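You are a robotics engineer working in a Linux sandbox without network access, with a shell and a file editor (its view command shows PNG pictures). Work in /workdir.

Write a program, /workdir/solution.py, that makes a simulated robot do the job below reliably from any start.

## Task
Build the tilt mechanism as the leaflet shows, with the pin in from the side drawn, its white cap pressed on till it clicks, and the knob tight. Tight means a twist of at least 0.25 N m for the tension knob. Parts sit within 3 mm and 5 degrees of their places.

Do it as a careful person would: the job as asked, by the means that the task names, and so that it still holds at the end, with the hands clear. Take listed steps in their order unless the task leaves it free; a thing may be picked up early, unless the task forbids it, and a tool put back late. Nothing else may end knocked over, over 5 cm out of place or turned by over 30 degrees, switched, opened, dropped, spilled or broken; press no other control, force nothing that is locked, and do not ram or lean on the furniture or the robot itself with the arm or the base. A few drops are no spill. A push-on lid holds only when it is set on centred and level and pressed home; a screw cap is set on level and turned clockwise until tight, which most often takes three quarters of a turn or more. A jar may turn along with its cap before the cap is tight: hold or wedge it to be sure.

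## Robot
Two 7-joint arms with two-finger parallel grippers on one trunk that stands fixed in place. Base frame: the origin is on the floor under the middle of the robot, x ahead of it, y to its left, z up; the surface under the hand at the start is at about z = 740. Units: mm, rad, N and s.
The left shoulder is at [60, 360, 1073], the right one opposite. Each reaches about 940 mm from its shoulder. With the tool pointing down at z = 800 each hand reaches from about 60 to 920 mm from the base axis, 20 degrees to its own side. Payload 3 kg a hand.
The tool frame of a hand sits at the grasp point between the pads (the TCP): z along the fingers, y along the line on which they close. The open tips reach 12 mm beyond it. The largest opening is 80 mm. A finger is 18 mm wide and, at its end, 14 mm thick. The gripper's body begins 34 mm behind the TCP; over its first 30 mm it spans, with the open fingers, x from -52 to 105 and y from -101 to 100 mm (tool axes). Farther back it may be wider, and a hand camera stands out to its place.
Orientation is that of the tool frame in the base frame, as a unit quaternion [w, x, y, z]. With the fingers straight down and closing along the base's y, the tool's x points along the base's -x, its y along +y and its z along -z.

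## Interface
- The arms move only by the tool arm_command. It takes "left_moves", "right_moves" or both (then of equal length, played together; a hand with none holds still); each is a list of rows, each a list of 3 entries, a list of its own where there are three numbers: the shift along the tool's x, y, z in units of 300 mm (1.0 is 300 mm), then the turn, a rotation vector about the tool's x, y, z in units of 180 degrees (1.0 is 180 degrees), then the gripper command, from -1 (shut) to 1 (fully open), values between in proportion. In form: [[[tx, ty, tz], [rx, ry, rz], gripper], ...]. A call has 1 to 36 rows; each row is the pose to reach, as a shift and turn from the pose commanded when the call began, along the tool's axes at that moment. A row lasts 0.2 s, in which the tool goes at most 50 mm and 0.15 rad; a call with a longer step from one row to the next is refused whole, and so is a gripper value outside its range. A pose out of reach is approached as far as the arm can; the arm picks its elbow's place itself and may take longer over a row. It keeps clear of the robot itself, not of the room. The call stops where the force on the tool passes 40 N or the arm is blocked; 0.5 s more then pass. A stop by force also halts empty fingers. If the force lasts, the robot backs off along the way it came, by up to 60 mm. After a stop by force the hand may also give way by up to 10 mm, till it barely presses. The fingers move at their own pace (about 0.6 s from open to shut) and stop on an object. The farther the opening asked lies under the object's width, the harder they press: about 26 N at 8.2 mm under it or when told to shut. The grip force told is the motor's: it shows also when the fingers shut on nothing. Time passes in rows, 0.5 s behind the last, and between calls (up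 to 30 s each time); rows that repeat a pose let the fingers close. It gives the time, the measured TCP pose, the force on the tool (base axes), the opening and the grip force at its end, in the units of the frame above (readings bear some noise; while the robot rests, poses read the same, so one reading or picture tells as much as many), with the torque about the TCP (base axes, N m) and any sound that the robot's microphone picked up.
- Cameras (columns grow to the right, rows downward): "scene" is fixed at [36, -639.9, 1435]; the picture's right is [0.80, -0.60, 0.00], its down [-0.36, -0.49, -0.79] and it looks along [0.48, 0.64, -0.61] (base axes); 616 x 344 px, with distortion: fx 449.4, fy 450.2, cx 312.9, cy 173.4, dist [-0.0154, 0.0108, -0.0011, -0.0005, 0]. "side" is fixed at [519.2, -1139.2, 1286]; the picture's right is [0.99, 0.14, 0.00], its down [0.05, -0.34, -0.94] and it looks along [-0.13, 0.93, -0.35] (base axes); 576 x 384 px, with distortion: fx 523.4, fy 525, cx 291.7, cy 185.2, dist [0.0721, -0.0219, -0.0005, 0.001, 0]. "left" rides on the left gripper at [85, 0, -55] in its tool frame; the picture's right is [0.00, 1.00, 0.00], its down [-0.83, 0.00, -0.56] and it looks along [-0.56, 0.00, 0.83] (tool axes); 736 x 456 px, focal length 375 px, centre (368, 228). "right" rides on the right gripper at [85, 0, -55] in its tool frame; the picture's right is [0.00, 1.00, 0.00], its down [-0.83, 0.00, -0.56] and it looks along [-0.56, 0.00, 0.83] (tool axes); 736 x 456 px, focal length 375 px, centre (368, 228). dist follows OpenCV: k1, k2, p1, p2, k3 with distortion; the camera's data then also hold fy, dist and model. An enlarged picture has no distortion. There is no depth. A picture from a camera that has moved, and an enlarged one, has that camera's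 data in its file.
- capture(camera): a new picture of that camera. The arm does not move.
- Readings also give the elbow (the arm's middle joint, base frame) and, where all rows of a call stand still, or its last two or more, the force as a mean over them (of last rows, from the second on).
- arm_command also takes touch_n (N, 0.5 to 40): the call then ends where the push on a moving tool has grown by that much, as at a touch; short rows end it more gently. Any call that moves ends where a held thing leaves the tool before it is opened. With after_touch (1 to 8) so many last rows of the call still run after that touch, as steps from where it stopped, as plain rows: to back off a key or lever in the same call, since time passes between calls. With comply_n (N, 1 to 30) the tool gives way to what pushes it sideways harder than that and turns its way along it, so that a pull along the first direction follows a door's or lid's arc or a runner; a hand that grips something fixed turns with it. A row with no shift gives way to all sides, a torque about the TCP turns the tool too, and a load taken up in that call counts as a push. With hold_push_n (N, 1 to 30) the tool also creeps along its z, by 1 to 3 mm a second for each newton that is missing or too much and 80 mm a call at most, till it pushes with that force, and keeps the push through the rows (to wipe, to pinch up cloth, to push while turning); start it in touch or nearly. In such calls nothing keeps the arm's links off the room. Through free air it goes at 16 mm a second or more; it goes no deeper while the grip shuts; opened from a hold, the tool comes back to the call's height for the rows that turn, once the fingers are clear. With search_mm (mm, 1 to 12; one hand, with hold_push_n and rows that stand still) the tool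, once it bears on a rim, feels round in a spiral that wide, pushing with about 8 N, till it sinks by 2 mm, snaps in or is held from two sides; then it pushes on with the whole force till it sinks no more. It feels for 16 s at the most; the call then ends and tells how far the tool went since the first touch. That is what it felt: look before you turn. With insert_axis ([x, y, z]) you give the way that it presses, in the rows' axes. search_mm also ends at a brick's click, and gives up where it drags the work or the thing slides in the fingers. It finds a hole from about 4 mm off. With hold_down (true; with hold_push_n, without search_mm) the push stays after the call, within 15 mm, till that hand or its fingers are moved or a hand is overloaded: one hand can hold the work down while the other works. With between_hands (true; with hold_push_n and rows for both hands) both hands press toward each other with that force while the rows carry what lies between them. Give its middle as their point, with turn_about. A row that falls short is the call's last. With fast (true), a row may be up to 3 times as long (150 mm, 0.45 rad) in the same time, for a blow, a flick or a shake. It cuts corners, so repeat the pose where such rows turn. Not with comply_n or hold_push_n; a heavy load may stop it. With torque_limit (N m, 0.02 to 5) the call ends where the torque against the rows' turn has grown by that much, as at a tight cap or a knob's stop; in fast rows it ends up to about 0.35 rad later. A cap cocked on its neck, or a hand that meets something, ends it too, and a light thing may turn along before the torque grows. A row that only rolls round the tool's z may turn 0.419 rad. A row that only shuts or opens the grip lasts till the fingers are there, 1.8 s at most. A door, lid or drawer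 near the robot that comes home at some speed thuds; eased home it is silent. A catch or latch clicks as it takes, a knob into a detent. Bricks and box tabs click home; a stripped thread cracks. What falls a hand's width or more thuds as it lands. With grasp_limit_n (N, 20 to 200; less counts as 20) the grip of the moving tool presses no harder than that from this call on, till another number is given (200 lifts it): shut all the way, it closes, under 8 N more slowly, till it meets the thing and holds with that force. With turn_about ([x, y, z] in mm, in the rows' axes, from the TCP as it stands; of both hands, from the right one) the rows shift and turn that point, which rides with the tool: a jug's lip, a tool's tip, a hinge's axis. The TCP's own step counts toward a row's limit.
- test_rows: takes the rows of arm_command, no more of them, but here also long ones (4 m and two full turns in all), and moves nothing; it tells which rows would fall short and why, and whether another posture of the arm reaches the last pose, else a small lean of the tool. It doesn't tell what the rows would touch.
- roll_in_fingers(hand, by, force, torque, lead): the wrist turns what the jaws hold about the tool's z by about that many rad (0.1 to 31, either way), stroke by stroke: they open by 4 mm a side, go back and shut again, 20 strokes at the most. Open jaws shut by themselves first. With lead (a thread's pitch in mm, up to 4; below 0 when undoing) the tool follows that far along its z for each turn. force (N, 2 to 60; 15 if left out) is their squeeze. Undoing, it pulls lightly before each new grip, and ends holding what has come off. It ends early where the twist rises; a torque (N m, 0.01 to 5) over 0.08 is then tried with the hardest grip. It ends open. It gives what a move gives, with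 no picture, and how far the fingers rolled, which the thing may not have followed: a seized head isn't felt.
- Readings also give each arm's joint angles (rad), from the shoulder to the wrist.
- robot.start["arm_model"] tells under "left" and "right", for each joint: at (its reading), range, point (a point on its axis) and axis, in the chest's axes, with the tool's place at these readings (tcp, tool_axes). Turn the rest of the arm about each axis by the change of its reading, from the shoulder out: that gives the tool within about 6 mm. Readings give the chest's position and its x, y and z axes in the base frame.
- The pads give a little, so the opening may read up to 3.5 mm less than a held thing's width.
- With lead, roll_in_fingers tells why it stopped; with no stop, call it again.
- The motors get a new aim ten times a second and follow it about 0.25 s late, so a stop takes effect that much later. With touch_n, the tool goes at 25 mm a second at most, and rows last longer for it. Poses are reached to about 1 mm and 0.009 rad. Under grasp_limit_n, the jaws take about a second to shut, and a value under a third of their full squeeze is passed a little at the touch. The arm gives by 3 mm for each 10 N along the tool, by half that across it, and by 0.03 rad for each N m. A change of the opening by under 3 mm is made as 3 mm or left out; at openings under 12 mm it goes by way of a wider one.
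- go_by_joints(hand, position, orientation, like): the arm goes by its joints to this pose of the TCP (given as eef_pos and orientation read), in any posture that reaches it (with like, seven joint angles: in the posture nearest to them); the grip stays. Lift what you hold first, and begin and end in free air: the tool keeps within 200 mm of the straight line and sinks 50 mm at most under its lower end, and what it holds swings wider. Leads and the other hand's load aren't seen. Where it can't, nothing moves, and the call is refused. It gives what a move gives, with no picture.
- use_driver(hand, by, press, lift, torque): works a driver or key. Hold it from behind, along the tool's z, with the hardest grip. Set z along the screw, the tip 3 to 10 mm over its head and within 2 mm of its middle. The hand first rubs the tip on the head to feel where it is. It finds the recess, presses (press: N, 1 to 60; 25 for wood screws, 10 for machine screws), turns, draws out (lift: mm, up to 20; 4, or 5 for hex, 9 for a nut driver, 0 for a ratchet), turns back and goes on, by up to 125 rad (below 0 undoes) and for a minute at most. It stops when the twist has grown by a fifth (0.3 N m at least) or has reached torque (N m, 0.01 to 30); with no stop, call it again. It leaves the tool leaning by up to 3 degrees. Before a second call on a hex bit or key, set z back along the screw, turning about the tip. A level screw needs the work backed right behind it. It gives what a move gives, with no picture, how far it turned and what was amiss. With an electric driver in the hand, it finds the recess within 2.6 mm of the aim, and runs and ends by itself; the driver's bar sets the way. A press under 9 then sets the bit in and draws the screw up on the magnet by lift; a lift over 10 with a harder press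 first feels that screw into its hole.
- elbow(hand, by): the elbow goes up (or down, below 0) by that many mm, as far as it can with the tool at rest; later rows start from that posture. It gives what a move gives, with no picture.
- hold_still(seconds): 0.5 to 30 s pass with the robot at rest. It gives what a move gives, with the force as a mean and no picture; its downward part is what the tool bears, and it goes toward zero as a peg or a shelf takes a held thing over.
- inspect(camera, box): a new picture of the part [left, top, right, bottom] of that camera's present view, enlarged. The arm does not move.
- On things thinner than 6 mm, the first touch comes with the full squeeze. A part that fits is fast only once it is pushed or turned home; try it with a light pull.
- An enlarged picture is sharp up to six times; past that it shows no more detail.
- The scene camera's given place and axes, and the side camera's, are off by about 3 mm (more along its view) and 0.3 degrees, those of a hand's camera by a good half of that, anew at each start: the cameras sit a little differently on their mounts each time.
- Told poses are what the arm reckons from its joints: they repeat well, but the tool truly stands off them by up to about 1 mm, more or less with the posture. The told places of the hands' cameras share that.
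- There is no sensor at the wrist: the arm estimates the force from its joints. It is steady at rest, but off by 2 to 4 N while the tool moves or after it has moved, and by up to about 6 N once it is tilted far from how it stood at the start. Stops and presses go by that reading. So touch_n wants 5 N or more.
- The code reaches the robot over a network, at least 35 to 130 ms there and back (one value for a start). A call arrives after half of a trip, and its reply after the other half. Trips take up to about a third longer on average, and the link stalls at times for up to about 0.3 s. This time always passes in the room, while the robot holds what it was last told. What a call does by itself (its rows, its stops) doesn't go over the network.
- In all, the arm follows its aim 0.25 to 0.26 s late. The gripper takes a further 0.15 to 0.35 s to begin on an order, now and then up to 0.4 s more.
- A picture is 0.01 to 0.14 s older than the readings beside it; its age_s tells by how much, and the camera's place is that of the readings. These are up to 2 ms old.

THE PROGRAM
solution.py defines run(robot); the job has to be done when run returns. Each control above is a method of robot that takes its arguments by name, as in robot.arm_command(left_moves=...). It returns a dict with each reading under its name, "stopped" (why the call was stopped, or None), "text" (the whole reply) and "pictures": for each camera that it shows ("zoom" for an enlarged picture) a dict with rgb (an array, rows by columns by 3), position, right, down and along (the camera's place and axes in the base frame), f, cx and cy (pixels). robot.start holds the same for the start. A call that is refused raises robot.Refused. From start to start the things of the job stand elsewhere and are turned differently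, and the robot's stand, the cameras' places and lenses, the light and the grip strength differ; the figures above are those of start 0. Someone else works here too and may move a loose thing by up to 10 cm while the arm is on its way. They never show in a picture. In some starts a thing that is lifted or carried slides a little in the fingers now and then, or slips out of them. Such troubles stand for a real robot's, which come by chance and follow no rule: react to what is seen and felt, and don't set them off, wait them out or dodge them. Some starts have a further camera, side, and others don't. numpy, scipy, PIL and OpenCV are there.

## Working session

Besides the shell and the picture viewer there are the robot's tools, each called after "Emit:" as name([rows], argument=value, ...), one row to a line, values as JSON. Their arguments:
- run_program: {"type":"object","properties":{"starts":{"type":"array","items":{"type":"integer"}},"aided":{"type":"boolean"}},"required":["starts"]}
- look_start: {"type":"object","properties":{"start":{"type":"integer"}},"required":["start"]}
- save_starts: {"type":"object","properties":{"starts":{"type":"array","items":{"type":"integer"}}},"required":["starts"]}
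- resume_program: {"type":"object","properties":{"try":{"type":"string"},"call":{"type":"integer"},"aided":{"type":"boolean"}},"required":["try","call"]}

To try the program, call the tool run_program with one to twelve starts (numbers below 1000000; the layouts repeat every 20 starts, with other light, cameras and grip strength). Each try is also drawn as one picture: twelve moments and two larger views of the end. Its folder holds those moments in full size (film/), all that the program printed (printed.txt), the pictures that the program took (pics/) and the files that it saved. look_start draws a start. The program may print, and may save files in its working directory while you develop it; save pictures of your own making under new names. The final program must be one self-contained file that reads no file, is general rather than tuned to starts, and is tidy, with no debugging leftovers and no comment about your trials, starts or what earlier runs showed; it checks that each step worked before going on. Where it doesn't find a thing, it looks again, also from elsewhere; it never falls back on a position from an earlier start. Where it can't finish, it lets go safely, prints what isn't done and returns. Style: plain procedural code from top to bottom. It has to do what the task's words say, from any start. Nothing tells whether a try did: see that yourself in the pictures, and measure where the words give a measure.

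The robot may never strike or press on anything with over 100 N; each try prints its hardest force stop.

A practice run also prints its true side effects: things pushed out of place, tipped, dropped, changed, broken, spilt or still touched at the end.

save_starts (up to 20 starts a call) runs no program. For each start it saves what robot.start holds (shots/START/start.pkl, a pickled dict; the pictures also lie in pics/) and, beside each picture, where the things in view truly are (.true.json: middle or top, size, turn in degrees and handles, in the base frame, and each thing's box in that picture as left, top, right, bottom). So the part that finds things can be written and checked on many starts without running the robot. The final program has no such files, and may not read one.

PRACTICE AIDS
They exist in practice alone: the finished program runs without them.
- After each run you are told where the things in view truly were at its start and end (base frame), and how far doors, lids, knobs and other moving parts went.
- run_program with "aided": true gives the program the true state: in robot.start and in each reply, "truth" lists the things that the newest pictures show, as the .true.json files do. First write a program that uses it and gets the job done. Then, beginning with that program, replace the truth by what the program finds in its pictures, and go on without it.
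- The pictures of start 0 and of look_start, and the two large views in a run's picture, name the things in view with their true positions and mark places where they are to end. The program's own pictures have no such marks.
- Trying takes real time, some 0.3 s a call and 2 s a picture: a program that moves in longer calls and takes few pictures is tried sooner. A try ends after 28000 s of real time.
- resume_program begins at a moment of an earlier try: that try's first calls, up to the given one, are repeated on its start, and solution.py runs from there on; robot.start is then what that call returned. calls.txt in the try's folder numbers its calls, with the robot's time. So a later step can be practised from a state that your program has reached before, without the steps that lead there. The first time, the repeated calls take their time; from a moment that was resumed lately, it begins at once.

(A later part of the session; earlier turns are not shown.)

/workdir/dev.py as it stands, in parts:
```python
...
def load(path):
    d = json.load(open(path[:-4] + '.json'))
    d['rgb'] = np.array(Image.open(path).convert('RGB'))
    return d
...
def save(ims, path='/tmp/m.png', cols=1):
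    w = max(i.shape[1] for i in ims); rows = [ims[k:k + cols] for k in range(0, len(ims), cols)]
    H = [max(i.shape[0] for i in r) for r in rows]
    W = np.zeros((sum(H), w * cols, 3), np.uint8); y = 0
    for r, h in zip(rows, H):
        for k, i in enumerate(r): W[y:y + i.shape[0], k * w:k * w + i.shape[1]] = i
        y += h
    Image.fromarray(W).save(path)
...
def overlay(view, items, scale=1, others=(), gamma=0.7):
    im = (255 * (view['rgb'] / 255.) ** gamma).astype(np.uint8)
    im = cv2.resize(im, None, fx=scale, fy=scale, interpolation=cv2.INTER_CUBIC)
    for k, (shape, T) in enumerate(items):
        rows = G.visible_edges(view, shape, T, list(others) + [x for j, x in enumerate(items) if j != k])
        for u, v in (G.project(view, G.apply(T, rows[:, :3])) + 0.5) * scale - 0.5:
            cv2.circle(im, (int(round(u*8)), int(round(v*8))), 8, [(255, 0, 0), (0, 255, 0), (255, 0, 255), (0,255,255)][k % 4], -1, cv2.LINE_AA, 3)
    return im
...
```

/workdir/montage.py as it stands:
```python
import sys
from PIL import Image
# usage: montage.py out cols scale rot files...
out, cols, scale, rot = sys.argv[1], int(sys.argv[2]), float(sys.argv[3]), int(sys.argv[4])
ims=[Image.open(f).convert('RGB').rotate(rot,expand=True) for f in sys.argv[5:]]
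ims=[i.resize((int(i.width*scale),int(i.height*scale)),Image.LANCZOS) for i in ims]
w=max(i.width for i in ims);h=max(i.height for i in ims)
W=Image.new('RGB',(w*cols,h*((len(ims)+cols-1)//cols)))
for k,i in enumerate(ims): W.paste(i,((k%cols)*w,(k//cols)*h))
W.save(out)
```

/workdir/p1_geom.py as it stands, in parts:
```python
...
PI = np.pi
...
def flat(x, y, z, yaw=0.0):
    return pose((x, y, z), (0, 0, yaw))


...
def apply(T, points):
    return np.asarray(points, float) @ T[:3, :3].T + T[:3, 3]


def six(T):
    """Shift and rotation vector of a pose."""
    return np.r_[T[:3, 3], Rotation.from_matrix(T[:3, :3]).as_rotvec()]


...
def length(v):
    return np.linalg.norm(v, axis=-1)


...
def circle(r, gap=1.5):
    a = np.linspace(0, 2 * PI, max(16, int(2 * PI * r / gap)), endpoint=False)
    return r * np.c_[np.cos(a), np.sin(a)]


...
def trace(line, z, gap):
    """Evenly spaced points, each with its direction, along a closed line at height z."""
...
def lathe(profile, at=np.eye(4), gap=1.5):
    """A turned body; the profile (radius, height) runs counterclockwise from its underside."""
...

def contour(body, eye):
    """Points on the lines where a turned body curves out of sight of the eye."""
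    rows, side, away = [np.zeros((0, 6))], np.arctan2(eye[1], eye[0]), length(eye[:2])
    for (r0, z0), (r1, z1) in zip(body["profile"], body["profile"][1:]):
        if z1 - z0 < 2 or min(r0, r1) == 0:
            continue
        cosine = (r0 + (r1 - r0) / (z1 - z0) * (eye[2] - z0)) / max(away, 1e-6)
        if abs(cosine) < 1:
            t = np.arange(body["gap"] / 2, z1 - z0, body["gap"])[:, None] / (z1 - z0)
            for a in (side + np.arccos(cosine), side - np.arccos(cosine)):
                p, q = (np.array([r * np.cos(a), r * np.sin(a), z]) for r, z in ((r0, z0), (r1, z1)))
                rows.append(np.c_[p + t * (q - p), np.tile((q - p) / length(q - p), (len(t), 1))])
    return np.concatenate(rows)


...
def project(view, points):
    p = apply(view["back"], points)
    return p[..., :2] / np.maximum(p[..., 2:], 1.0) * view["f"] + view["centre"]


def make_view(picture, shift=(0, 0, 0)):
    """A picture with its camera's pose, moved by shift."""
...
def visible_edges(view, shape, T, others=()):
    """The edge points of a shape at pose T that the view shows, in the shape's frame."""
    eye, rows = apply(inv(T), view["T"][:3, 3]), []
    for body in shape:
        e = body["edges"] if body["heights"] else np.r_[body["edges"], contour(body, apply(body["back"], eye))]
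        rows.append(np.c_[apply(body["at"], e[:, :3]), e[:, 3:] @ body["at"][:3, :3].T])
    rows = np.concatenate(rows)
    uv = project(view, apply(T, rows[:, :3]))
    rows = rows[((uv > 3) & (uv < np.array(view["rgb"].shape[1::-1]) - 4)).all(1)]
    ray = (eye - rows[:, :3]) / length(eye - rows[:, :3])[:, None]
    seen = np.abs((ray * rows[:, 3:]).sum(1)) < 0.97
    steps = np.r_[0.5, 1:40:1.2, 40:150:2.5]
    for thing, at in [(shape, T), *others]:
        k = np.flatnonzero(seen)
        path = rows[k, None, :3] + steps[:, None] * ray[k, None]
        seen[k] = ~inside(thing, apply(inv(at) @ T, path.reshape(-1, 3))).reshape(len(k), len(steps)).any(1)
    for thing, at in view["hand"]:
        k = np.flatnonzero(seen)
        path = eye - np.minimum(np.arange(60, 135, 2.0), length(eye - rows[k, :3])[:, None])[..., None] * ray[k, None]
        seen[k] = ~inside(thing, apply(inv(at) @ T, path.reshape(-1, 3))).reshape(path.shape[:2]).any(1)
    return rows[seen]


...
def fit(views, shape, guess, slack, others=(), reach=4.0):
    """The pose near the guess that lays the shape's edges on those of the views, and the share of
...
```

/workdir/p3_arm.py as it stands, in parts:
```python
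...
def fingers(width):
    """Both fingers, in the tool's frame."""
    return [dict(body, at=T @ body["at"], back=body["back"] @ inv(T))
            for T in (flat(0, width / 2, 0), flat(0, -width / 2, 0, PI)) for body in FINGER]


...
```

View /tmp/m.png

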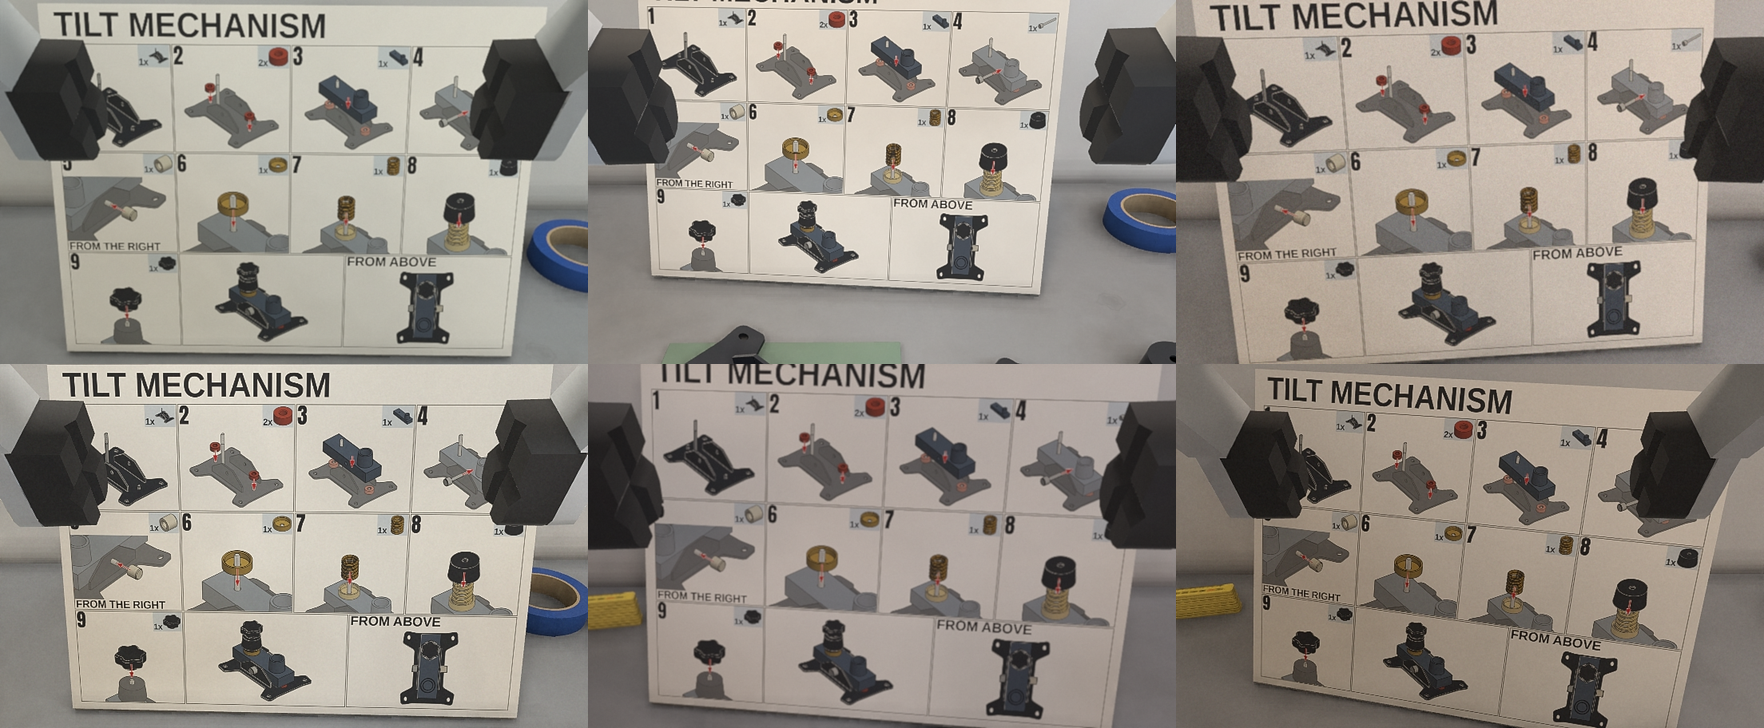

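Emit:
run_program(starts=[40,47,48,51], aided=true)

```text
start 40: the program ran to its end; ended at 6 s after 9 calls; force stops 0; side effects: none; picture: runs/020_start40/film.png
truly, at the start (base frame, mm): seat plate middle [492.0, 1.0, 791.0], turned -99.0 degrees; rubber stop middle [307.0, -68.0, 745.0], turned 96.0 degrees; rubber stop middle [265.0, 106.0, 745.0], turned 160.0 degrees; rocker housing middle [405.0, 204.0, 770.0], turned 107.0 degrees; pivot pin middle [445.0, 352.0, 770.0], turned 0.0 degrees; spring cup middle [404.0, -213.0, 745.0], turned 73.0 degrees; tilt spring middle [482.0, -213.0, 760.0], turned 103.0 degrees; spring cover middle [559.0, -184.0, 753.0], turned -147.0 degrees; pin cap middle [357.0, -140.0, 769.0], turned 180.0 degrees; tension knob middle [453.0, -303.0, 754.0], turned 151.0 degrees; leaflet middle [733.0, 51.0, 873.0], turned -90.0 degrees
truly, at the end (base frame, mm): seat plate middle [492.0, 1.0, 791.0], turned -99.0 degrees; rubber stop middle [307.0, -68.0, 745.0], turned 96.0 degrees; rubber stop middle [265.0, 106.0, 745.0], turned 160.0 degrees; rocker housing middle [405.0, 204.0, 770.0], turned 107.0 degrees; pivot pin middle [445.0, 352.0, 770.0], turned 0.0 degrees; spring cup middle [404.0, -213.0, 745.0], turned 73.0 degrees; tilt spring middle [482.0, -213.0, 760.0], turned 103.0 degrees; spring cover middle [559.0, -184.0, 753.0], turned -147.0 degrees; pin cap middle [357.0, -140.0, 769.0], turned 180.0 degrees; tension knob middle [453.0, -303.0, 754.0], turned 151.0 degrees; leaflet middle [733.0, 51.0, 873.0], turned -90.0 degrees

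start 47: the program ran to its end; ended at 6 s after 9 calls; force stops 0; side effects: none; picture: runs/020_start47/film.png
truly, at the start (base frame, mm): seat plate middle [707.0, 149.0, 791.0], turned 74.0 degrees; rubber stop middle [705.0, 441.0, 745.0], turned -51.0 degrees; rubber stop middle [487.0, 123.0, 745.0], turned -116.0 degrees; rocker housing middle [543.0, 406.0, 770.0], turned 32.0 degrees; pivot pin middle [645.0, 452.0, 770.0], turned 0.0 degrees; spring cup middle [630.0, -291.0, 745.0], turned -117.0 degrees; tilt spring middle [568.0, -118.0, 760.0], turned -108.0 degrees; spring cover middle [774.0, -60.0, 753.0], turned -67.0 degrees; pin cap middle [557.0, -40.0, 769.0], turned 180.0 degrees; tension knob middle [677.0, -128.0, 754.0], turned 69.0 degrees
truly, at the end (base frame, mm): seat plate middle [707.0, 149.0, 791.0], turned 74.0 degrees; rubber stop middle [705.0, 441.0, 745.0], turned -51.0 degrees; rubber stop middle [487.0, 123.0, 745.0], turned -116.0 degrees; rocker housing middle [543.0, 406.0, 770.0], turned 32.0 degrees; pivot pin middle [645.0, 452.0, 770.0], turned 0.0 degrees; spring cup middle [630.0, -291.0, 745.0], turned -117.0 degrees; tilt spring middle [568.0, -118.0, 760.0], turned -108.0 degrees; spring cover middle [774.0, -60.0, 753.0], turned -67.0 degrees; pin cap middle [557.0, -40.0, 769.0], turned 180.0 degrees; tension knob middle [677.0, -128.0, 754.0], turned 69.0 degrees

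start 48: the program ran to its end; ended at 7 s after 9 calls; force stops 0; side effects: none; picture: runs/020_start48/film.png
truly, at the start (base frame, mm): seat plate middle [615.0, -64.0, 791.0], turned -91.0 degrees; rubber stop middle [656.0, 132.0, 745.0], turned 69.0 degrees; rubber stop middle [502.0, 380.0, 745.0], turned 138.0 degrees; rocker housing middle [665.0, 266.0, 770.0], turned -9.0 degrees; pivot pin middle [595.0, 302.0, 770.0], turned 0.0 degrees; spring cup middle [448.0, -138.0, 745.0], turned -108.0 degrees; tilt spring middle [590.0, -326.0, 760.0], turned 7.0 degrees; spring cover middle [877.0, -309.0, 753.0], turned -106.0 degrees; pin cap middle [507.0, -190.0, 769.0], turned 180.0 degrees; tension knob middle [645.0, -205.0, 754.0], turned -85.0 degrees
truly, at the end (base frame, mm): seat plate middle [615.0, -64.0, 791.0], turned -91.0 degrees; rubber stop middle [656.0, 132.0, 745.0], turned 69.0 degrees; rubber stop middle [502.0, 380.0, 745.0], turned 138.0 degrees; rocker housing middle [665.0, 266.0, 770.0], turned -9.0 degrees; pivot pin middle [595.0, 302.0, 770.0], turned 0.0 degrees; spring cup middle [448.0, -138.0, 745.0], turned -108.0 degrees; tilt spring middle [590.0, -326.0, 760.0], turned 7.0 degrees; spring cover middle [877.0, -309.0, 753.0], turned -106.0 degrees; pin cap middle [507.0, -190.0, 769.0], turned 180.0 degrees; tension knob middle [645.0, -205.0, 754.0], turned -85.0 degrees; leaflet middle [948.0, 28.0, 873.0], turned -82.0 degrees

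start 51: the program ran to its end; ended at 6 s after 9 calls; force stops 0; side effects: none; picture: runs/020_start51/film.png
truly, at the start (base frame, mm): seat plate middle [470.0, 71.0, 791.0], turned 173.0 degrees; rubber stop middle [392.0, 242.0, 745.0], turned -30.0 degrees; rubber stop middle [580.0, 250.0, 745.0], turned 60.0 degrees; rocker housing middle [521.0, 332.0, 770.0], turned 179.0 degrees; pivot pin middle [444.0, 352.0, 770.0], turned 0.0 degrees; spring cup middle [491.0, -358.0, 745.0], turned -104.0 degrees; tilt spring middle [663.0, -323.0, 760.0], turned -157.0 degrees; spring cover middle [330.0, -59.0, 753.0], turned 133.0 degrees; pin cap middle [357.0, -140.0, 769.0], turned 180.0 degrees; tension knob middle [485.0, -206.0, 754.0], turned -140.0 degrees; leaflet middle [739.0, 57.0, 873.0], turned -88.0 degrees; folding rule middle [845.0, 460.0, 757.0], turned -80.0 degrees
truly, at the end (base frame, mm): seat plate middle [470.0, 71.0, 791.0], turned 173.0 degrees; rubber stop middle [392.0, 242.0, 745.0], turned -30.0 degrees; rubber stop middle [580.0, 250.0, 745.0], turned 60.0 degrees; rocker housing middle [521.0, 332.0, 770.0], turned 179.0 degrees; pivot pin middle [444.0, 352.0, 770.0], turned 0.0 degrees; spring cup middle [491.0, -358.0, 745.0], turned -104.0 degrees; tilt spring middle [663.0, -323.0, 760.0], turned -157.0 degrees; spring cover middle [330.0, -59.0, 753.0], turned 133.0 degrees; pin cap middle [357.0, -140.0, 769.0], turned 180.0 degrees; tension knob middle [485.0, -206.0, 754.0], turned -140.0 degrees; leaflet middle [739.0, 57.0, 873.0], turned -88.0 degrees
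```

```bash
cd /workdir && python montage.py /tmp/m.png 4 0.62 180 $(ls runs/018_start29/pics/*zoom.png runs/019_start3*/pics/*zoom.png runs/020_*/pics/*zoom.png 2>/dev/null) && ls runs/0{18,19,20}_*/views.pkl | wc -l
```

```text
20
```

View /tmp/m.png

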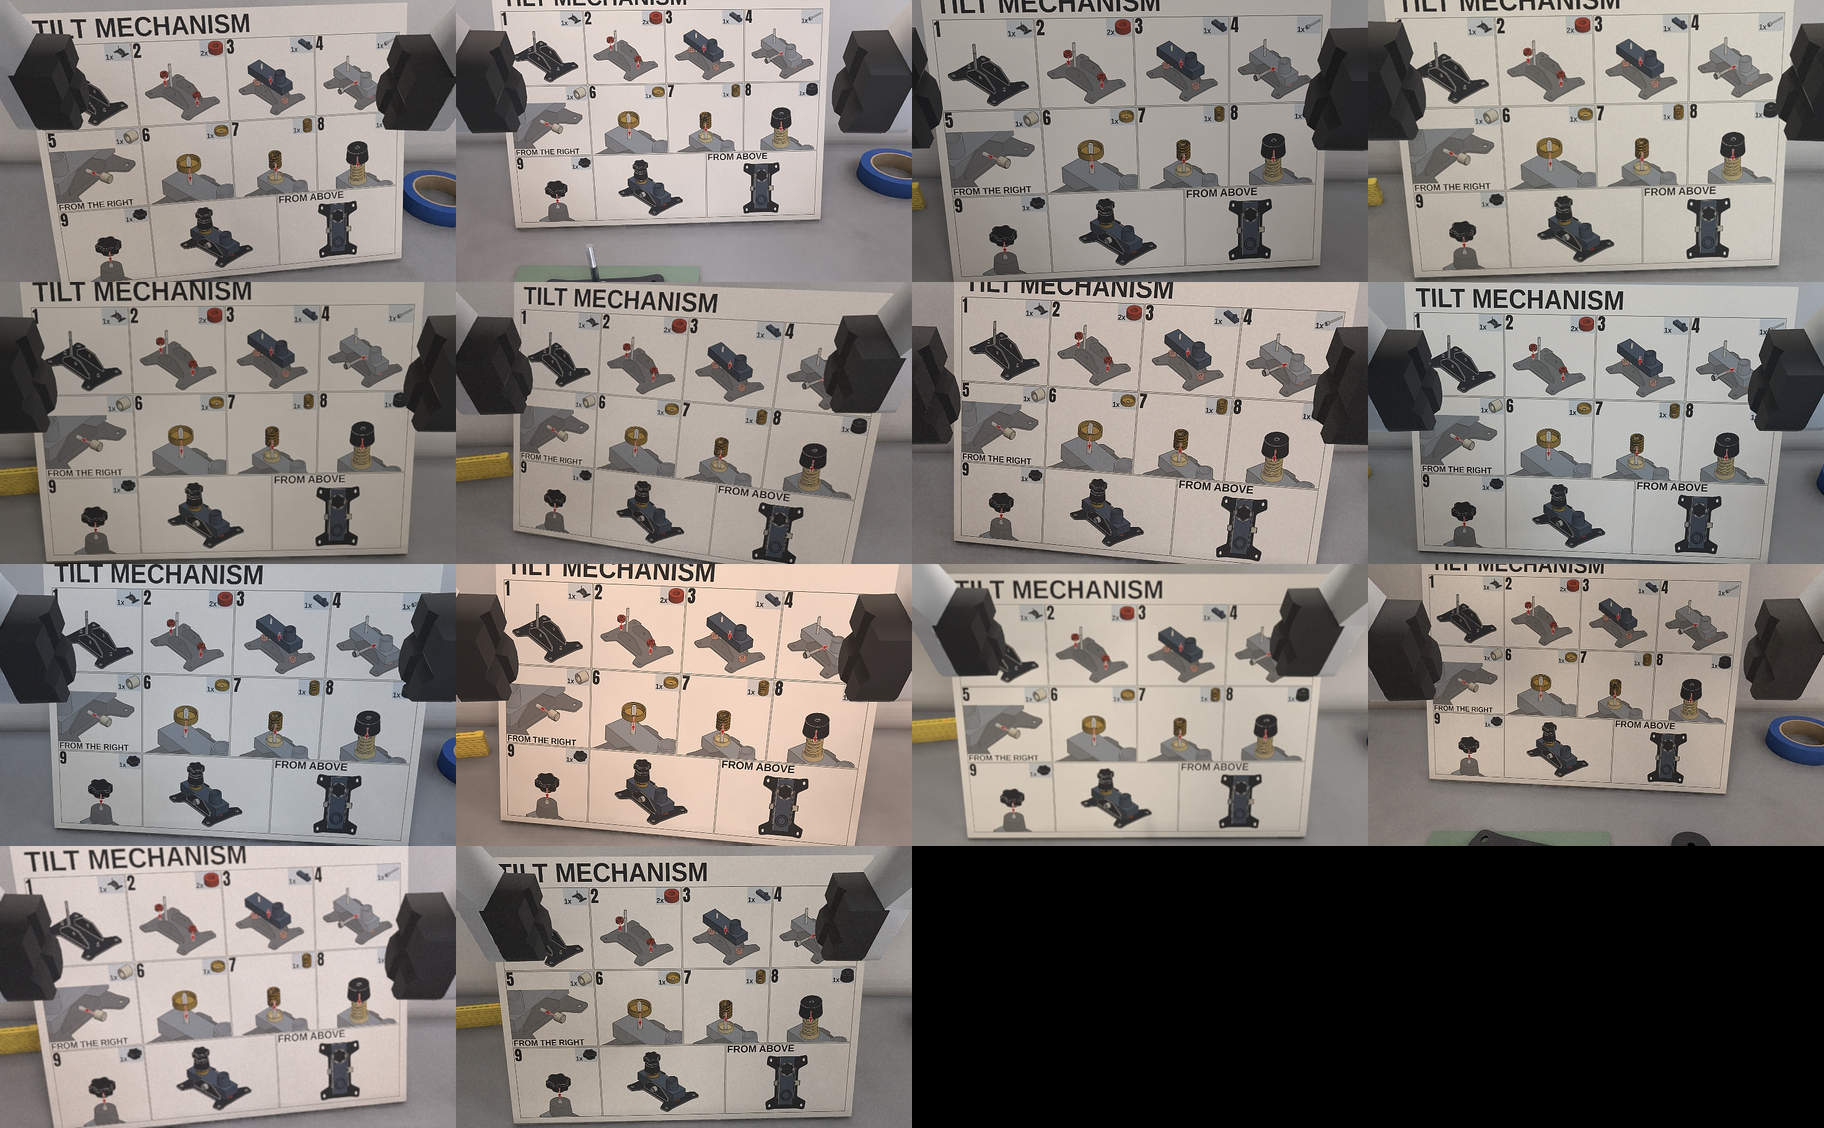

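```bash
cd /workdir && python montage.py /tmp/m.png 2 1.0 180 runs/018_start22/pics/002_left.png runs/018_start22/pics/003_right.png runs/018_start22/pics/006_left.png runs/018_start22/pics/007_right.png runs/020_start47/pics/002_left.png runs/020_start47/pics/003_right.png; ls runs/020_start47/pics
```

```text
000_left.json
000_left.png
000_right.json
000_right.png
000_scene.json
000_scene.png
000_side.json
000_side.png
002_left.json
002_left.png
003_right.json
003_right.png
005_left.json
005_left.png
006_right.json
006_right.png
009_left.json
009_left.png
010_zoom.json
010_zoom.png
```

View /tmp/m.png

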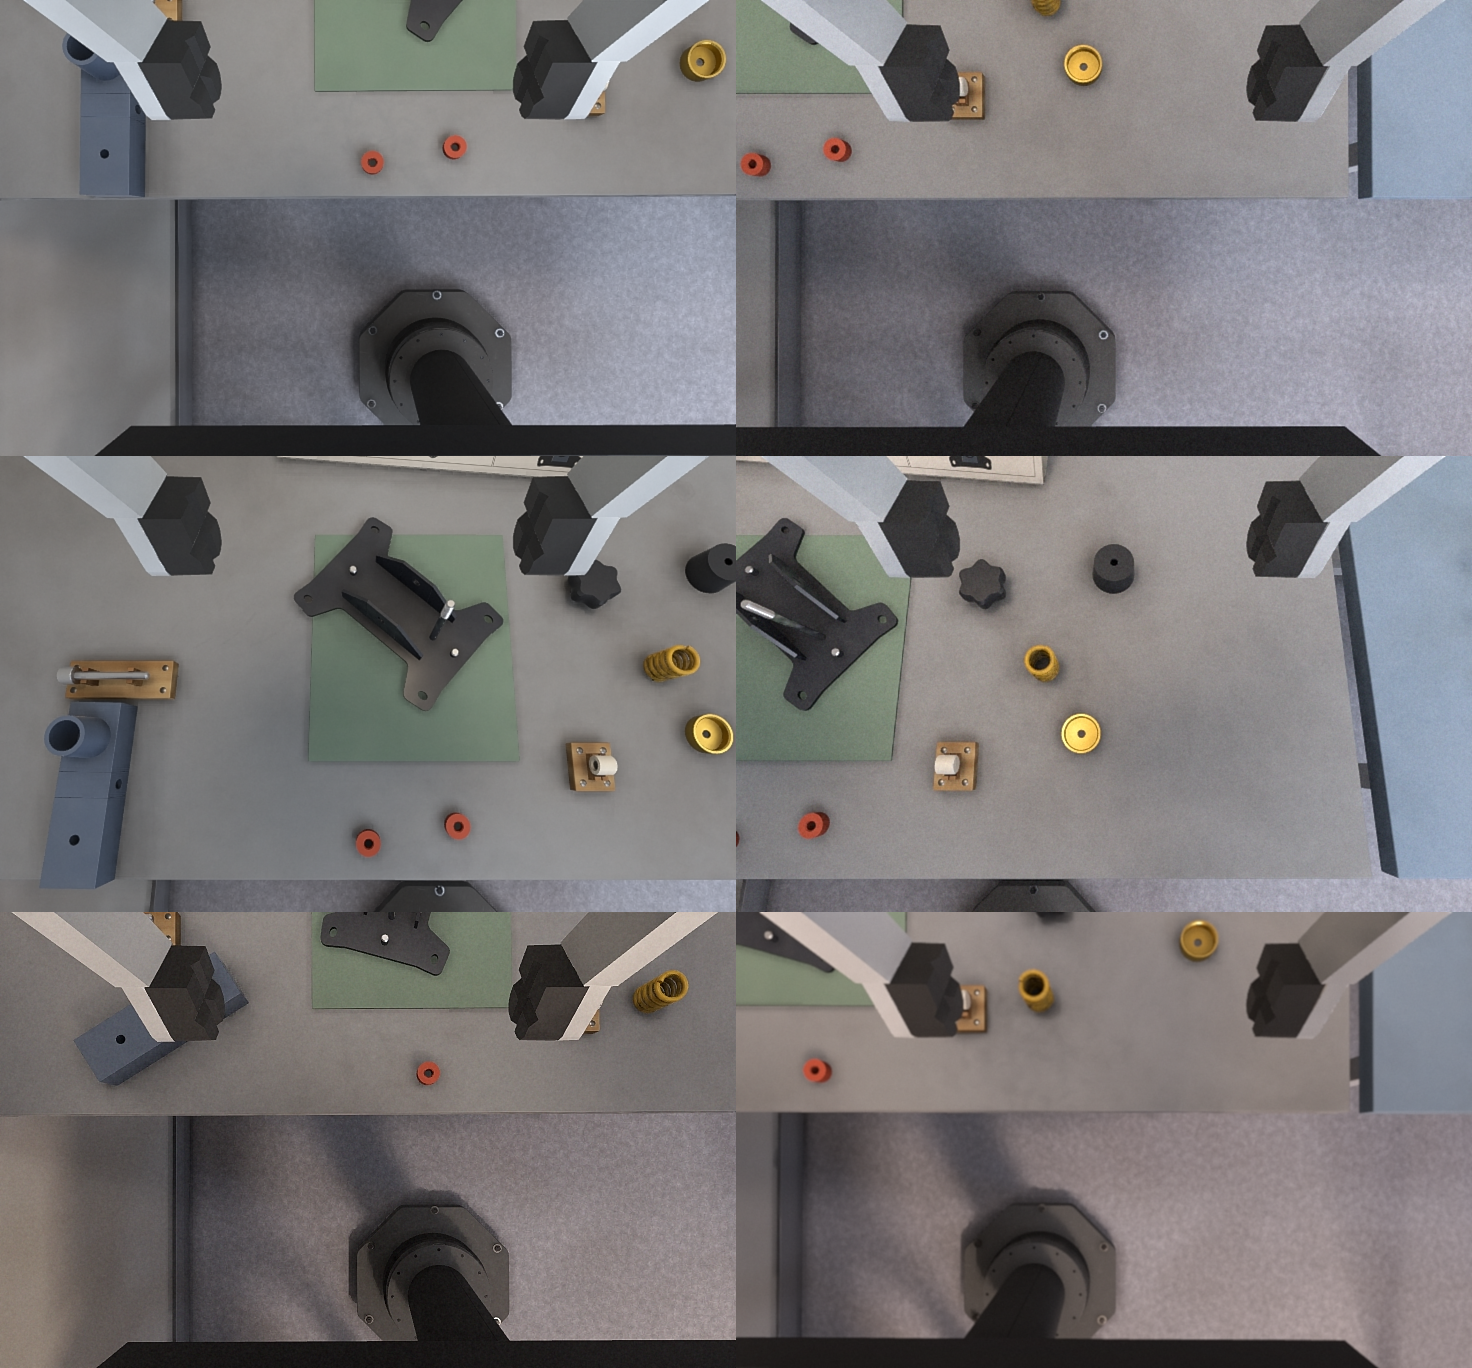

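```bash
cd /workdir && cat > off.py <<'E'
"""offline helpers: load the built library and the survey data"""
import pickle, glob, numpy as np, cv2
src = ''.join(open(f).read() for f in ['p1_geom.py','p2_parts.py','p3_arm.py'] + (['p4_find.py'] if glob.glob('p4_find.py') else []))
exec(compile(src, 'lib', 'exec'))
FULL = dict(plate="seat plate", stop="rubber stop", housing="rocker housing", pin="pivot pin", cap="pin cap", cup="spring cup", spring="tilt spring", cover="spring cover", knob="tension knob")
def tpose(name, t):
    x, y, z = t["centre"]; a = np.radians(t["yaw"] + 90)
    if name == "pin": return flat(x, y + 29, z, -PI / 2)
    if name == "cap": return flat(x, y + 8.5, z, PI / 2)
    return flat(x, y, t["foot_top_z"][0], a) @ flat(-6 * (name == "housing"), 0, 0)
def data():
    for f in sorted(glob.glob('runs/018_*/views.pkl') + glob.glob('runs/019_*/views.pkl') + glob.glob('runs/020_*/views.pkl')):
        rec = pickle.load(open(f, 'rb')); views = []; truth = {}
        for r in rec:
            v = make_view(r['picture'], r['tool'][:3, :3] @ r['shift']); v['hand'] = [(fingers(r['opening']), r['tool'])]; v['truth'] = r['truth']; v['side'] = r['hand']
            views.append(v)
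            for t in r['truth']: truth[(t['name'], tuple(np.round(np.array(t['centre'])/3)))] = t
        yield f.split('/')[1], views, list(truth.values())
np.set_printoptions(precision=2, suppress=True, linewidth=200)
E
cat > t7.py <<'E'
from off import *
spots = dict(plate=[(83,40,3.9),(-83,40,3.9),(83,-40,3.9),(-83,-40,3.9),(90,0,3.9),(-88,0,3.9),(0,35,3.9),(0,-35,3.9)], stop=[(8.5,0,10),(-8.5,0,10),(0,8.5,10),(0,-8.5,10)],
 housing=[(20,10,27.5),(20,-10,27.5),(75,0,27.5),(-72,0,27.5),(-45,0,60)], cup=[(10,0,8),(-10,0,8),(0,10,8),(0,-10,8)], spring=[(13,0,34),(-13,0,34),(0,13,34),(0,-13,34),(0,0,20)],
 cover=[(13,0,27),(-13,0,27),(0,13,27),(0,-13,27)], knob=[(13,0,28),(-13,0,28),(0,13,28),(0,-13,28)], cap=[(-8,0,5)], pin=[(-7,0,5)])
S = {}
def add(k, v, pts, grey):
    uv = project(v, pts)
    for u, w in uv:
        if 3 < u < 732 and 3 < w < 320:
            c = v['soft'][int(w), int(u)] + 4; r, g, b = np.log(c / grey)
            S.setdefault(k, []).append((r - g, b - g, (r+g+b)/3))
for run, views, truth in data():
    pin = [t for t in truth if t['name'] == 'pivot pin'][0]['centre']
    G = []
    for v in views[2:4]:
        X, Y = np.meshgrid(np.arange(pin[0] - 190, pin[0] + 200, 10), np.arange(pin[1] - 800, pin[1] + 200, 10))
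        P = np.c_[X.ravel(), Y.ravel(), X.ravel() * 0 + 740]; uv = project(v, P); ok = (uv > 0).all(1) & (uv < (735, 455)).all(1)
        grey = np.median(v['soft'][uv[ok, 1].astype(int), uv[ok, 0].astype(int)], 0) + 4; G.append(grey)
        for name in spots:
            for t in truth:
                if t['name'] == FULL[name]: add(name, v, apply(tpose(name, t), spots[name]), grey)
        add('table', v, P[::7], grey)
        add('wood', v, np.array(pin) * (1, 1, 0) + [(16, 0, 751), (-16, 0, 751), (0, -50, 751), (-88 + 19, -492, 751), (-88 - 19, -492, 751)], grey)
        add('mat', v, np.array(pin) * (1, 1, 0) + [(48 + a, -313 + b, 743) for a in (-120, 120) for b in (-100, 100)], grey)
    print(run, *G)
for k, s in S.items():
    q = np.percentile(np.array(s), [5, 25, 50, 75, 95], axis=0)
    print(k, len(s), 'rg', q[:, 0], 'bg', q[:, 1], 'v', q[:, 2])
E
python t7.py
```

```text
018_start21 [121.69 121.28 115.03] [137.23 144.44 137.06]
018_start22 [125.93 126.07 124.45] [144.92 140.88 137.45]
018_start23 [119.55 116.2  109.8 ] [139.52 139.14 130.24]
018_start24 [146.35 149.04 143.4 ] [162.36 163.05 152.46]
018_start25 [102.01 100.37 101.56] [118.79 117.06 112.2 ]
018_start26 [98.11 96.56 92.37] [114.11 113.71 103.67]
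018_start29 [120.76 117.71 112.89] [122.06 123.13 122.56]
019_start30 [140.84 139.65 142.39] [141.26 138.91 140.07]
019_start32 [126.48 129.29 130.25] [128.05 133.62 132.46]
019_start33 [134.52 133.93 125.6 ] [130.89 136.12 129.92]
019_start34 [123.95 124.79 123.07] [123.2  128.48 126.12]
019_start35 [119.11 119.18 117.93] [150.88 152.4  144.9 ]
019_start36 [122.66 127.15 127.37] [141.16 137.67 137.18]
019_start37 [123.07 130.7  131.77] [124.89 130.09 128.56]
019_start38 [116.19 123.37 132.36] [152.27 138.91 136.42]
019_start39 [156.49 143.77 135.05] [130.57 129.81 125.47]
020_start40 [124.44 122.72 117.61] [123.9  122.9  115.41]
020_start47 [125.73 120.05 115.4 ] [129.22 121.7  116.33]
020_start48 [151.4  148.96 152.36] [156.78 156.92 153.99]
020_start51 [102.71 102.58 100.9 ] [129.39 130.31 122.83]
plate 272 rg [-0.03  0.    0.02  0.04  0.07] bg [-0.01  0.04  0.07  0.1   0.15] v [-1.55 -0.84 -0.69 -0.57 -0.33]
stop 184 rg [0.71 0.74 0.77 0.79 0.81] bg [-0.3  -0.27 -0.25 -0.23 -0.2 ] v [-0.4  -0.34 -0.3  -0.24 -0.13]
housing 78 rg [-0.15 -0.1  -0.09 -0.07 -0.03] bg [0.09 0.15 0.17 0.18 0.25] v [-1.67 -0.48 -0.29 -0.2  -0.09]
cup 122 rg [-0.    0.18  0.22  0.23  0.26] bg [-0.8  -0.76 -0.71 -0.66 -0.45] v [-0.44 -0.23 -0.05  0.22  0.48]
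knob 93 rg [-0.    0.01  0.02  0.04  0.05] bg [0.02 0.04 0.05 0.08 0.1 ] v [-0.88 -0.75 -0.67 -0.57 -0.43]
cap 31 rg [-0.01  0.03  0.04  0.06  0.07] bg [-0.06 -0.06 -0.04 -0.03 -0.01] v [0.34 0.46 0.49 0.53 0.59]
pin 20 rg [0.01 0.02 0.03 0.03 0.04] bg [-0.01 -0.    0.    0.01  0.01] v [0.09 0.11 0.13 0.15 0.21]
table 12028 rg [-0.11 -0.    0.02  0.03  0.06] bg [-0.12 -0.    0.02  0.04  0.08] v [-0.79 -0.12 -0.    0.06  0.17]
wood 122 rg [0.21 0.23 0.25 0.27 0.29] bg [-0.4  -0.35 -0.33 -0.31 -0.29] v [-0.47 -0.27 -0.18 -0.1   0.  ]
mat 82 rg [-0.13 -0.11 -0.1  -0.09  0.  ] bg [-0.12 -0.11 -0.09 -0.09  0.04] v [-0.53 -0.15 -0.04  0.01  0.08]
cover 51 rg [0.   0.02 0.03 0.04 0.05] bg [0.01 0.04 0.05 0.07 0.12] v [-0.91 -0.77 -0.71 -0.66 -0.5 ]
spring 121 rg [0.08 0.22 0.25 0.27 0.31] bg [-1.1  -0.94 -0.82 -0.7  -0.03] v [-1.58 -0.6  -0.27 -0.1   0.01]
```

```bash
cd /workdir && grep -n "fit 0" runs/014_start3/printed.txt | cut -c1-150 | head -40; ls runs/014_start3/pics | grep png | tr '\n' ' '
```

```text
1:   fit 001 other share 0.75 at [642.3   96.6  774.76] yaw 90.7 moved [-1.79 -0.02  0.02 -0.08  0.01  0.04]
2:   fit 002 other share 0.72 at [642.84  13.76 779.6 ] yaw -90.6 moved [ 0.41 -1.04  0.81  0.01  0.   -0.  ]
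22:   fit 003 cup share 0.93 at [ 594.15 -131.36  740.63] yaw 0.0 moved [ 0.15  0.64  0.63 -0.02 -0.02 -0.  ]
32:   fit 004 cup share 0.92 at [ 593.52 -131.53  870.23] yaw -0.0 moved [-0.4   1.03 -0.01 -0.1  -0.09 -0.  ]
36:   fit 005 plate share 0.73 at [638.21  51.33 743.84] yaw 0.7 moved [-0.79  0.34  0.84  0.02 -0.05 -0.28]
37:   fit 006 cup share 0.91 at [688.33  52.37 858.96] yaw -0.5 moved [ 0.07 -0.19 -0.37  0.05  0.05  0.  ]
48:   fit 007 plate share 0.74 at [638.25  51.5  744.03] yaw 0.7 moved [ 0.05  0.17  0.19  0.05 -0.1  -0.03]
49:   fit 008 cup share 0.95 at [688.13  51.95 785.76] yaw 0.7 moved [-0.01 -0.09  0.1  -0.04  0.09  0.  ]
59:   fit 009 spring share 0.65 at [ 688.81 -100.53  738.03] yaw 0.0 moved [ 0.81  0.47 -1.97 -0.02 -0.35  0.  ]
69:   fit 010 spring share 0.59 at [ 689.35 -100.73  870.3 ] yaw -0.0 moved [ 1.36  0.5   1.37  0.33 -2.51 -0.  ]
74:   fit 011 plate share 0.75 at [638.51  51.09 743.86] yaw 0.7 moved [ 0.25 -0.41 -0.17 -0.03  0.07  0.  ]
75:   fit 012 spring share 0.57 at [687.51  51.26 860.25] yaw 0.5 moved [ 0.1  -0.52 -0.52  0.16  0.06  0.  ]
86:   fit 013 plate share 0.71 at [638.41  51.49 744.34] yaw 0.7 moved [-0.1   0.4   0.48  0.04 -0.07  0.03]
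87:   fit 014 spring share 0.61 at [688.28  51.56 786.72] yaw 0.7 moved [-0.02 -0.48 -2.25 -0.19  0.62  0.  ]
97:   fit 015 cover share 0.91 at [ 717.71 -165.43  740.9 ] yaw -0.0 moved [-0.29  0.57  0.9   0.02 -0.09 -0.  ]
107:   fit 016 cover share 0.91 at [ 717.57 -165.78  871.44] yaw 0.0 moved [ 0.36 -0.14  0.24  0.1   0.08  0.  ]
111:   fit 017 plate share 0.76 at [638.44  51.22 743.95] yaw 0.7 moved [ 0.02 -0.27 -0.39 -0.11  0.12  0.01]
112:   fit 018 cover share 0.94 at [688.13  51.41 860.13] yaw -0.5 moved [-0.33 -0.69 -1.   -0.07  0.06  0.  ]
123:   fit 019 plate share 0.71 at [638.38  51.28 744.05] yaw 0.7 moved [-0.05  0.06  0.1   0.05 -0.15 -0.01]
124:   fit 020 cover share 0.88 at [688.52  52.   805.  ] yaw 0.7 moved [ 0.34  0.13  1.3   0.15  0.16 -0.  ]
135:   fit 021 knob share 0.72 at [ 585.02 -238.97  740.68] yaw 100.9 moved [ 0.03 -0.03  0.68 -0.06 -0.07 -0.06]
146:   fit 022 knob share 0.71 at [ 584.79 -239.19  871.61] yaw 100.9 moved [-0.06  0.03  0.43  0.02  0.2   0.01]
150:   fit 023 plate share 0.73 at [638.25  51.42 743.99] yaw 0.7 moved [-0.13  0.14 -0.05 -0.06  0.07  0.  ]
151:   fit 024 knob share 0.72 at [686.49  51.91 859.26] yaw 77.0 moved [-0.29  0.25 -0.26  0.04 -0.1  -0.07]
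236_scene.png 237_left.png 238_right.png 251_side.png 252_scene.png 253_side.png 258_zoom.png 268_zoom.png 271_zoom.png 272_zoom.png 281_zoom.png 282_zoom.png 284_scene.png 285_side.png 289_zoom.png 299_zoom.png 303_zoom.png 304_zoom.png 312_zoom.png 313_zoom.png 316_scene.png 317_side.png 321_zoom.png 330_zoom.png 334_zoom.png 335_zoom.png 343_zoom.png 344_zoom.png 347_scene.png 348_side.png 352_zoom.png 363_zoom.png 366_zoom.png 367_zoom.png 373_scene.png 
```

```bash
cd /workdir && python montage.py /tmp/m.png 2 1.0 180 runs/014_start3/pics/{289,299,313}_zoom.png runs/014_start3/pics/303_zoom.png
```

```text
(no output)
```

View /tmp/m.png

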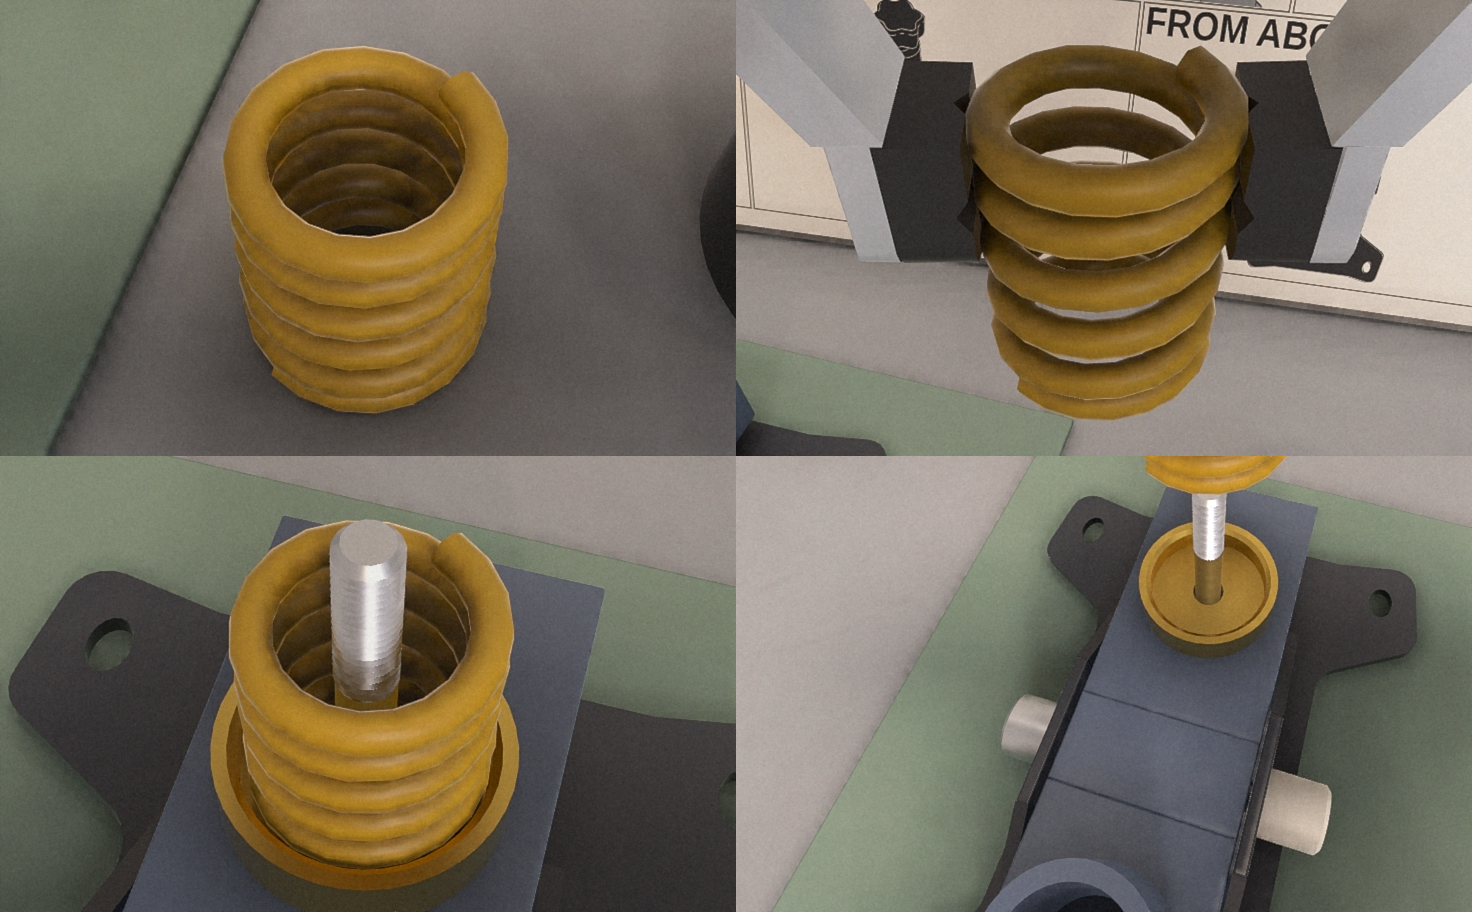

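```bash
cd /workdir && python - <<'E'
import re
s = open('p1_geom.py').read()
s = s.replace('''def contour(body, eye):
    """Points on the lines where a turned body curves out of sight of the eye."""
    rows, side, away = [np.zeros((0, 6))], np.arctan2(eye[1], eye[0]), length(eye[:2])
''', '''def coil(radius, wire, height):
    """A spring: a tube between two rings of round wire."""
    a = np.linspace(0, PI, 7)
    end = wire * np.c_[np.cos(a), np.sin(a)]
    body = lathe(np.r_[(radius, wire) - end, (radius, height - wire) + end])
    return dict(body, wire=wire, rings=np.concatenate([trace(circle(radius, 0.3), z, 1) for z in (wire, height - wire)]))


def outline_rows(body, eye):
    """The points and directions of a body's edges, and of the lines where it curves out of the eye's sight."""
    rows, side, away = [body["edges"]], np.arctan2(eye[1], eye[0]), length(eye[:2])
    if body["heights"]:
        return body["edges"]
    if "rings" in body:
        out = np.cross(body["rings"][:, 3:], eye - body["rings"][:, :3])
        rows = [body["rings"] + np.c_[out * sign * body["wire"] / length(out)[:, None], out * 0] for sign in (1, -1)]
''')
s = s.replace('''        e = body["edges"] if body["heights"] else np.r_[body["edges"], contour(body, apply(body["back"], eye))]
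''', '''        e = outline_rows(body, apply(body["back"], eye))
''')
open('p1_geom.py', 'w').write(s)
E
grep -n TRUTH runs/014_start3/printed.txt | grep -i spring | head -5
cat > t8.py <<'E'
from off import *
import dev, itertools
P = 'runs/014_start3/pics/%d_zoom.png'
shift = -np.array([0.41, -1.04, 0.81])
V = []
for n in (289, 299, 304, 313):
    p = dev.load(P % n); V.append(make_view(p))
G = [flat(688.5,-100.6,740), flat(688.5,-100.6,870), flat(687.5,51.3,860), flat(688.3,51.5,788.5)]
res = []
for R, w, h in itertools.product((13.4, 13.7, 14), (2.0, 2.25, 2.5), (37, 38, 39)):
    sh = [coil(R, w, h)]
    out = [fit([v], sh, g, [2,2,2,.003,.003,0], reach=3) for v, g in zip(V[:3], G)]
    res.append((np.mean([o[1] for o in out]), R, w, h, [o[0][:3,3].round(1).tolist() for o in out]))
for r in sorted(res)[::-1][:6]: print(r)
_, R, w, h, _ = max(res); sh = [coil(R, w, h)]; ims = []
for v, g in zip(V, G):
    T, s = fit([v], sh, g, [2,2,2,.03,.03,0], reach=3); print(six(T) * (1,1,1,57,57,57), s)
    ims.append(dev.overlay(v, [(sh, T)])[::-1, ::-1])
dev.save(ims, cols=2)
E
python t8.py
```

```text
53:   TRUTH spring cup [689.0, 52.0, 790.0] -74.0 0 [785.0, 796.0] 
54:   TRUTH tilt spring [688.0, -101.0, 760.0] 147.0 0 [740.0, 780.0] 
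55:   TRUTH spring cover [718.0, -166.0, 753.0] 88.0 0 [740.0, 767.0] 
91:   TRUTH spring cup [688.0, 52.0, 790.0] -74.0 0 [785.0, 796.0] 
92:   TRUTH tilt spring [688.0, 51.0, 808.0] 156.0 0 [788.0, 828.0] 
(np.float64(0.6226915877709357), 13.4, 2.5, 39, [[688.1, -101.8, 737.6], [687.7, -102.1, 869.9], [686.6, 49.9, 861.5]])
(np.float64(0.6117311507936507), 13.7, 2.5, 39, [[689.3, -101.4, 735.5], [688.5, -101.8, 869.2], [688.3, 50.3, 860.4]])
(np.float64(0.6047715634960992), 13.4, 2.25, 39, [[687.4, -102.0, 738.8], [686.6, -102.4, 871.3], [684.2, 49.4, 862.9]])
(np.float64(0.602209664164289), 13.4, 2.5, 38, [[687.8, -101.9, 738.5], [687.5, -102.1, 870.2], [686.7, 49.9, 862.5]])
(np.float64(0.5780245577199892), 14, 2.5, 39, [[690.7, -101.0, 733.1], [691.0, -101.3, 868.5], [689.4, 50.8, 859.6]])
(np.float64(0.5637758406899487), 13.4, 2.5, 37, [[687.9, -101.9, 739.8], [691.9, -100.1, 868.6], [686.3, 49.9, 863.7]])
[ 688.12 -101.81  737.52   -0.14   -0.07   -0.  ] 0.6972111553784861
[ 688.42 -102.04  868.61   -0.85    1.04    0.  ] 0.6984126984126984
[686.25  49.79 858.96  -1.14   3.75  -0.  ] 0.6931216931216931
[687.    50.07 786.14  -0.83   1.86  -0.  ] 0.6
```

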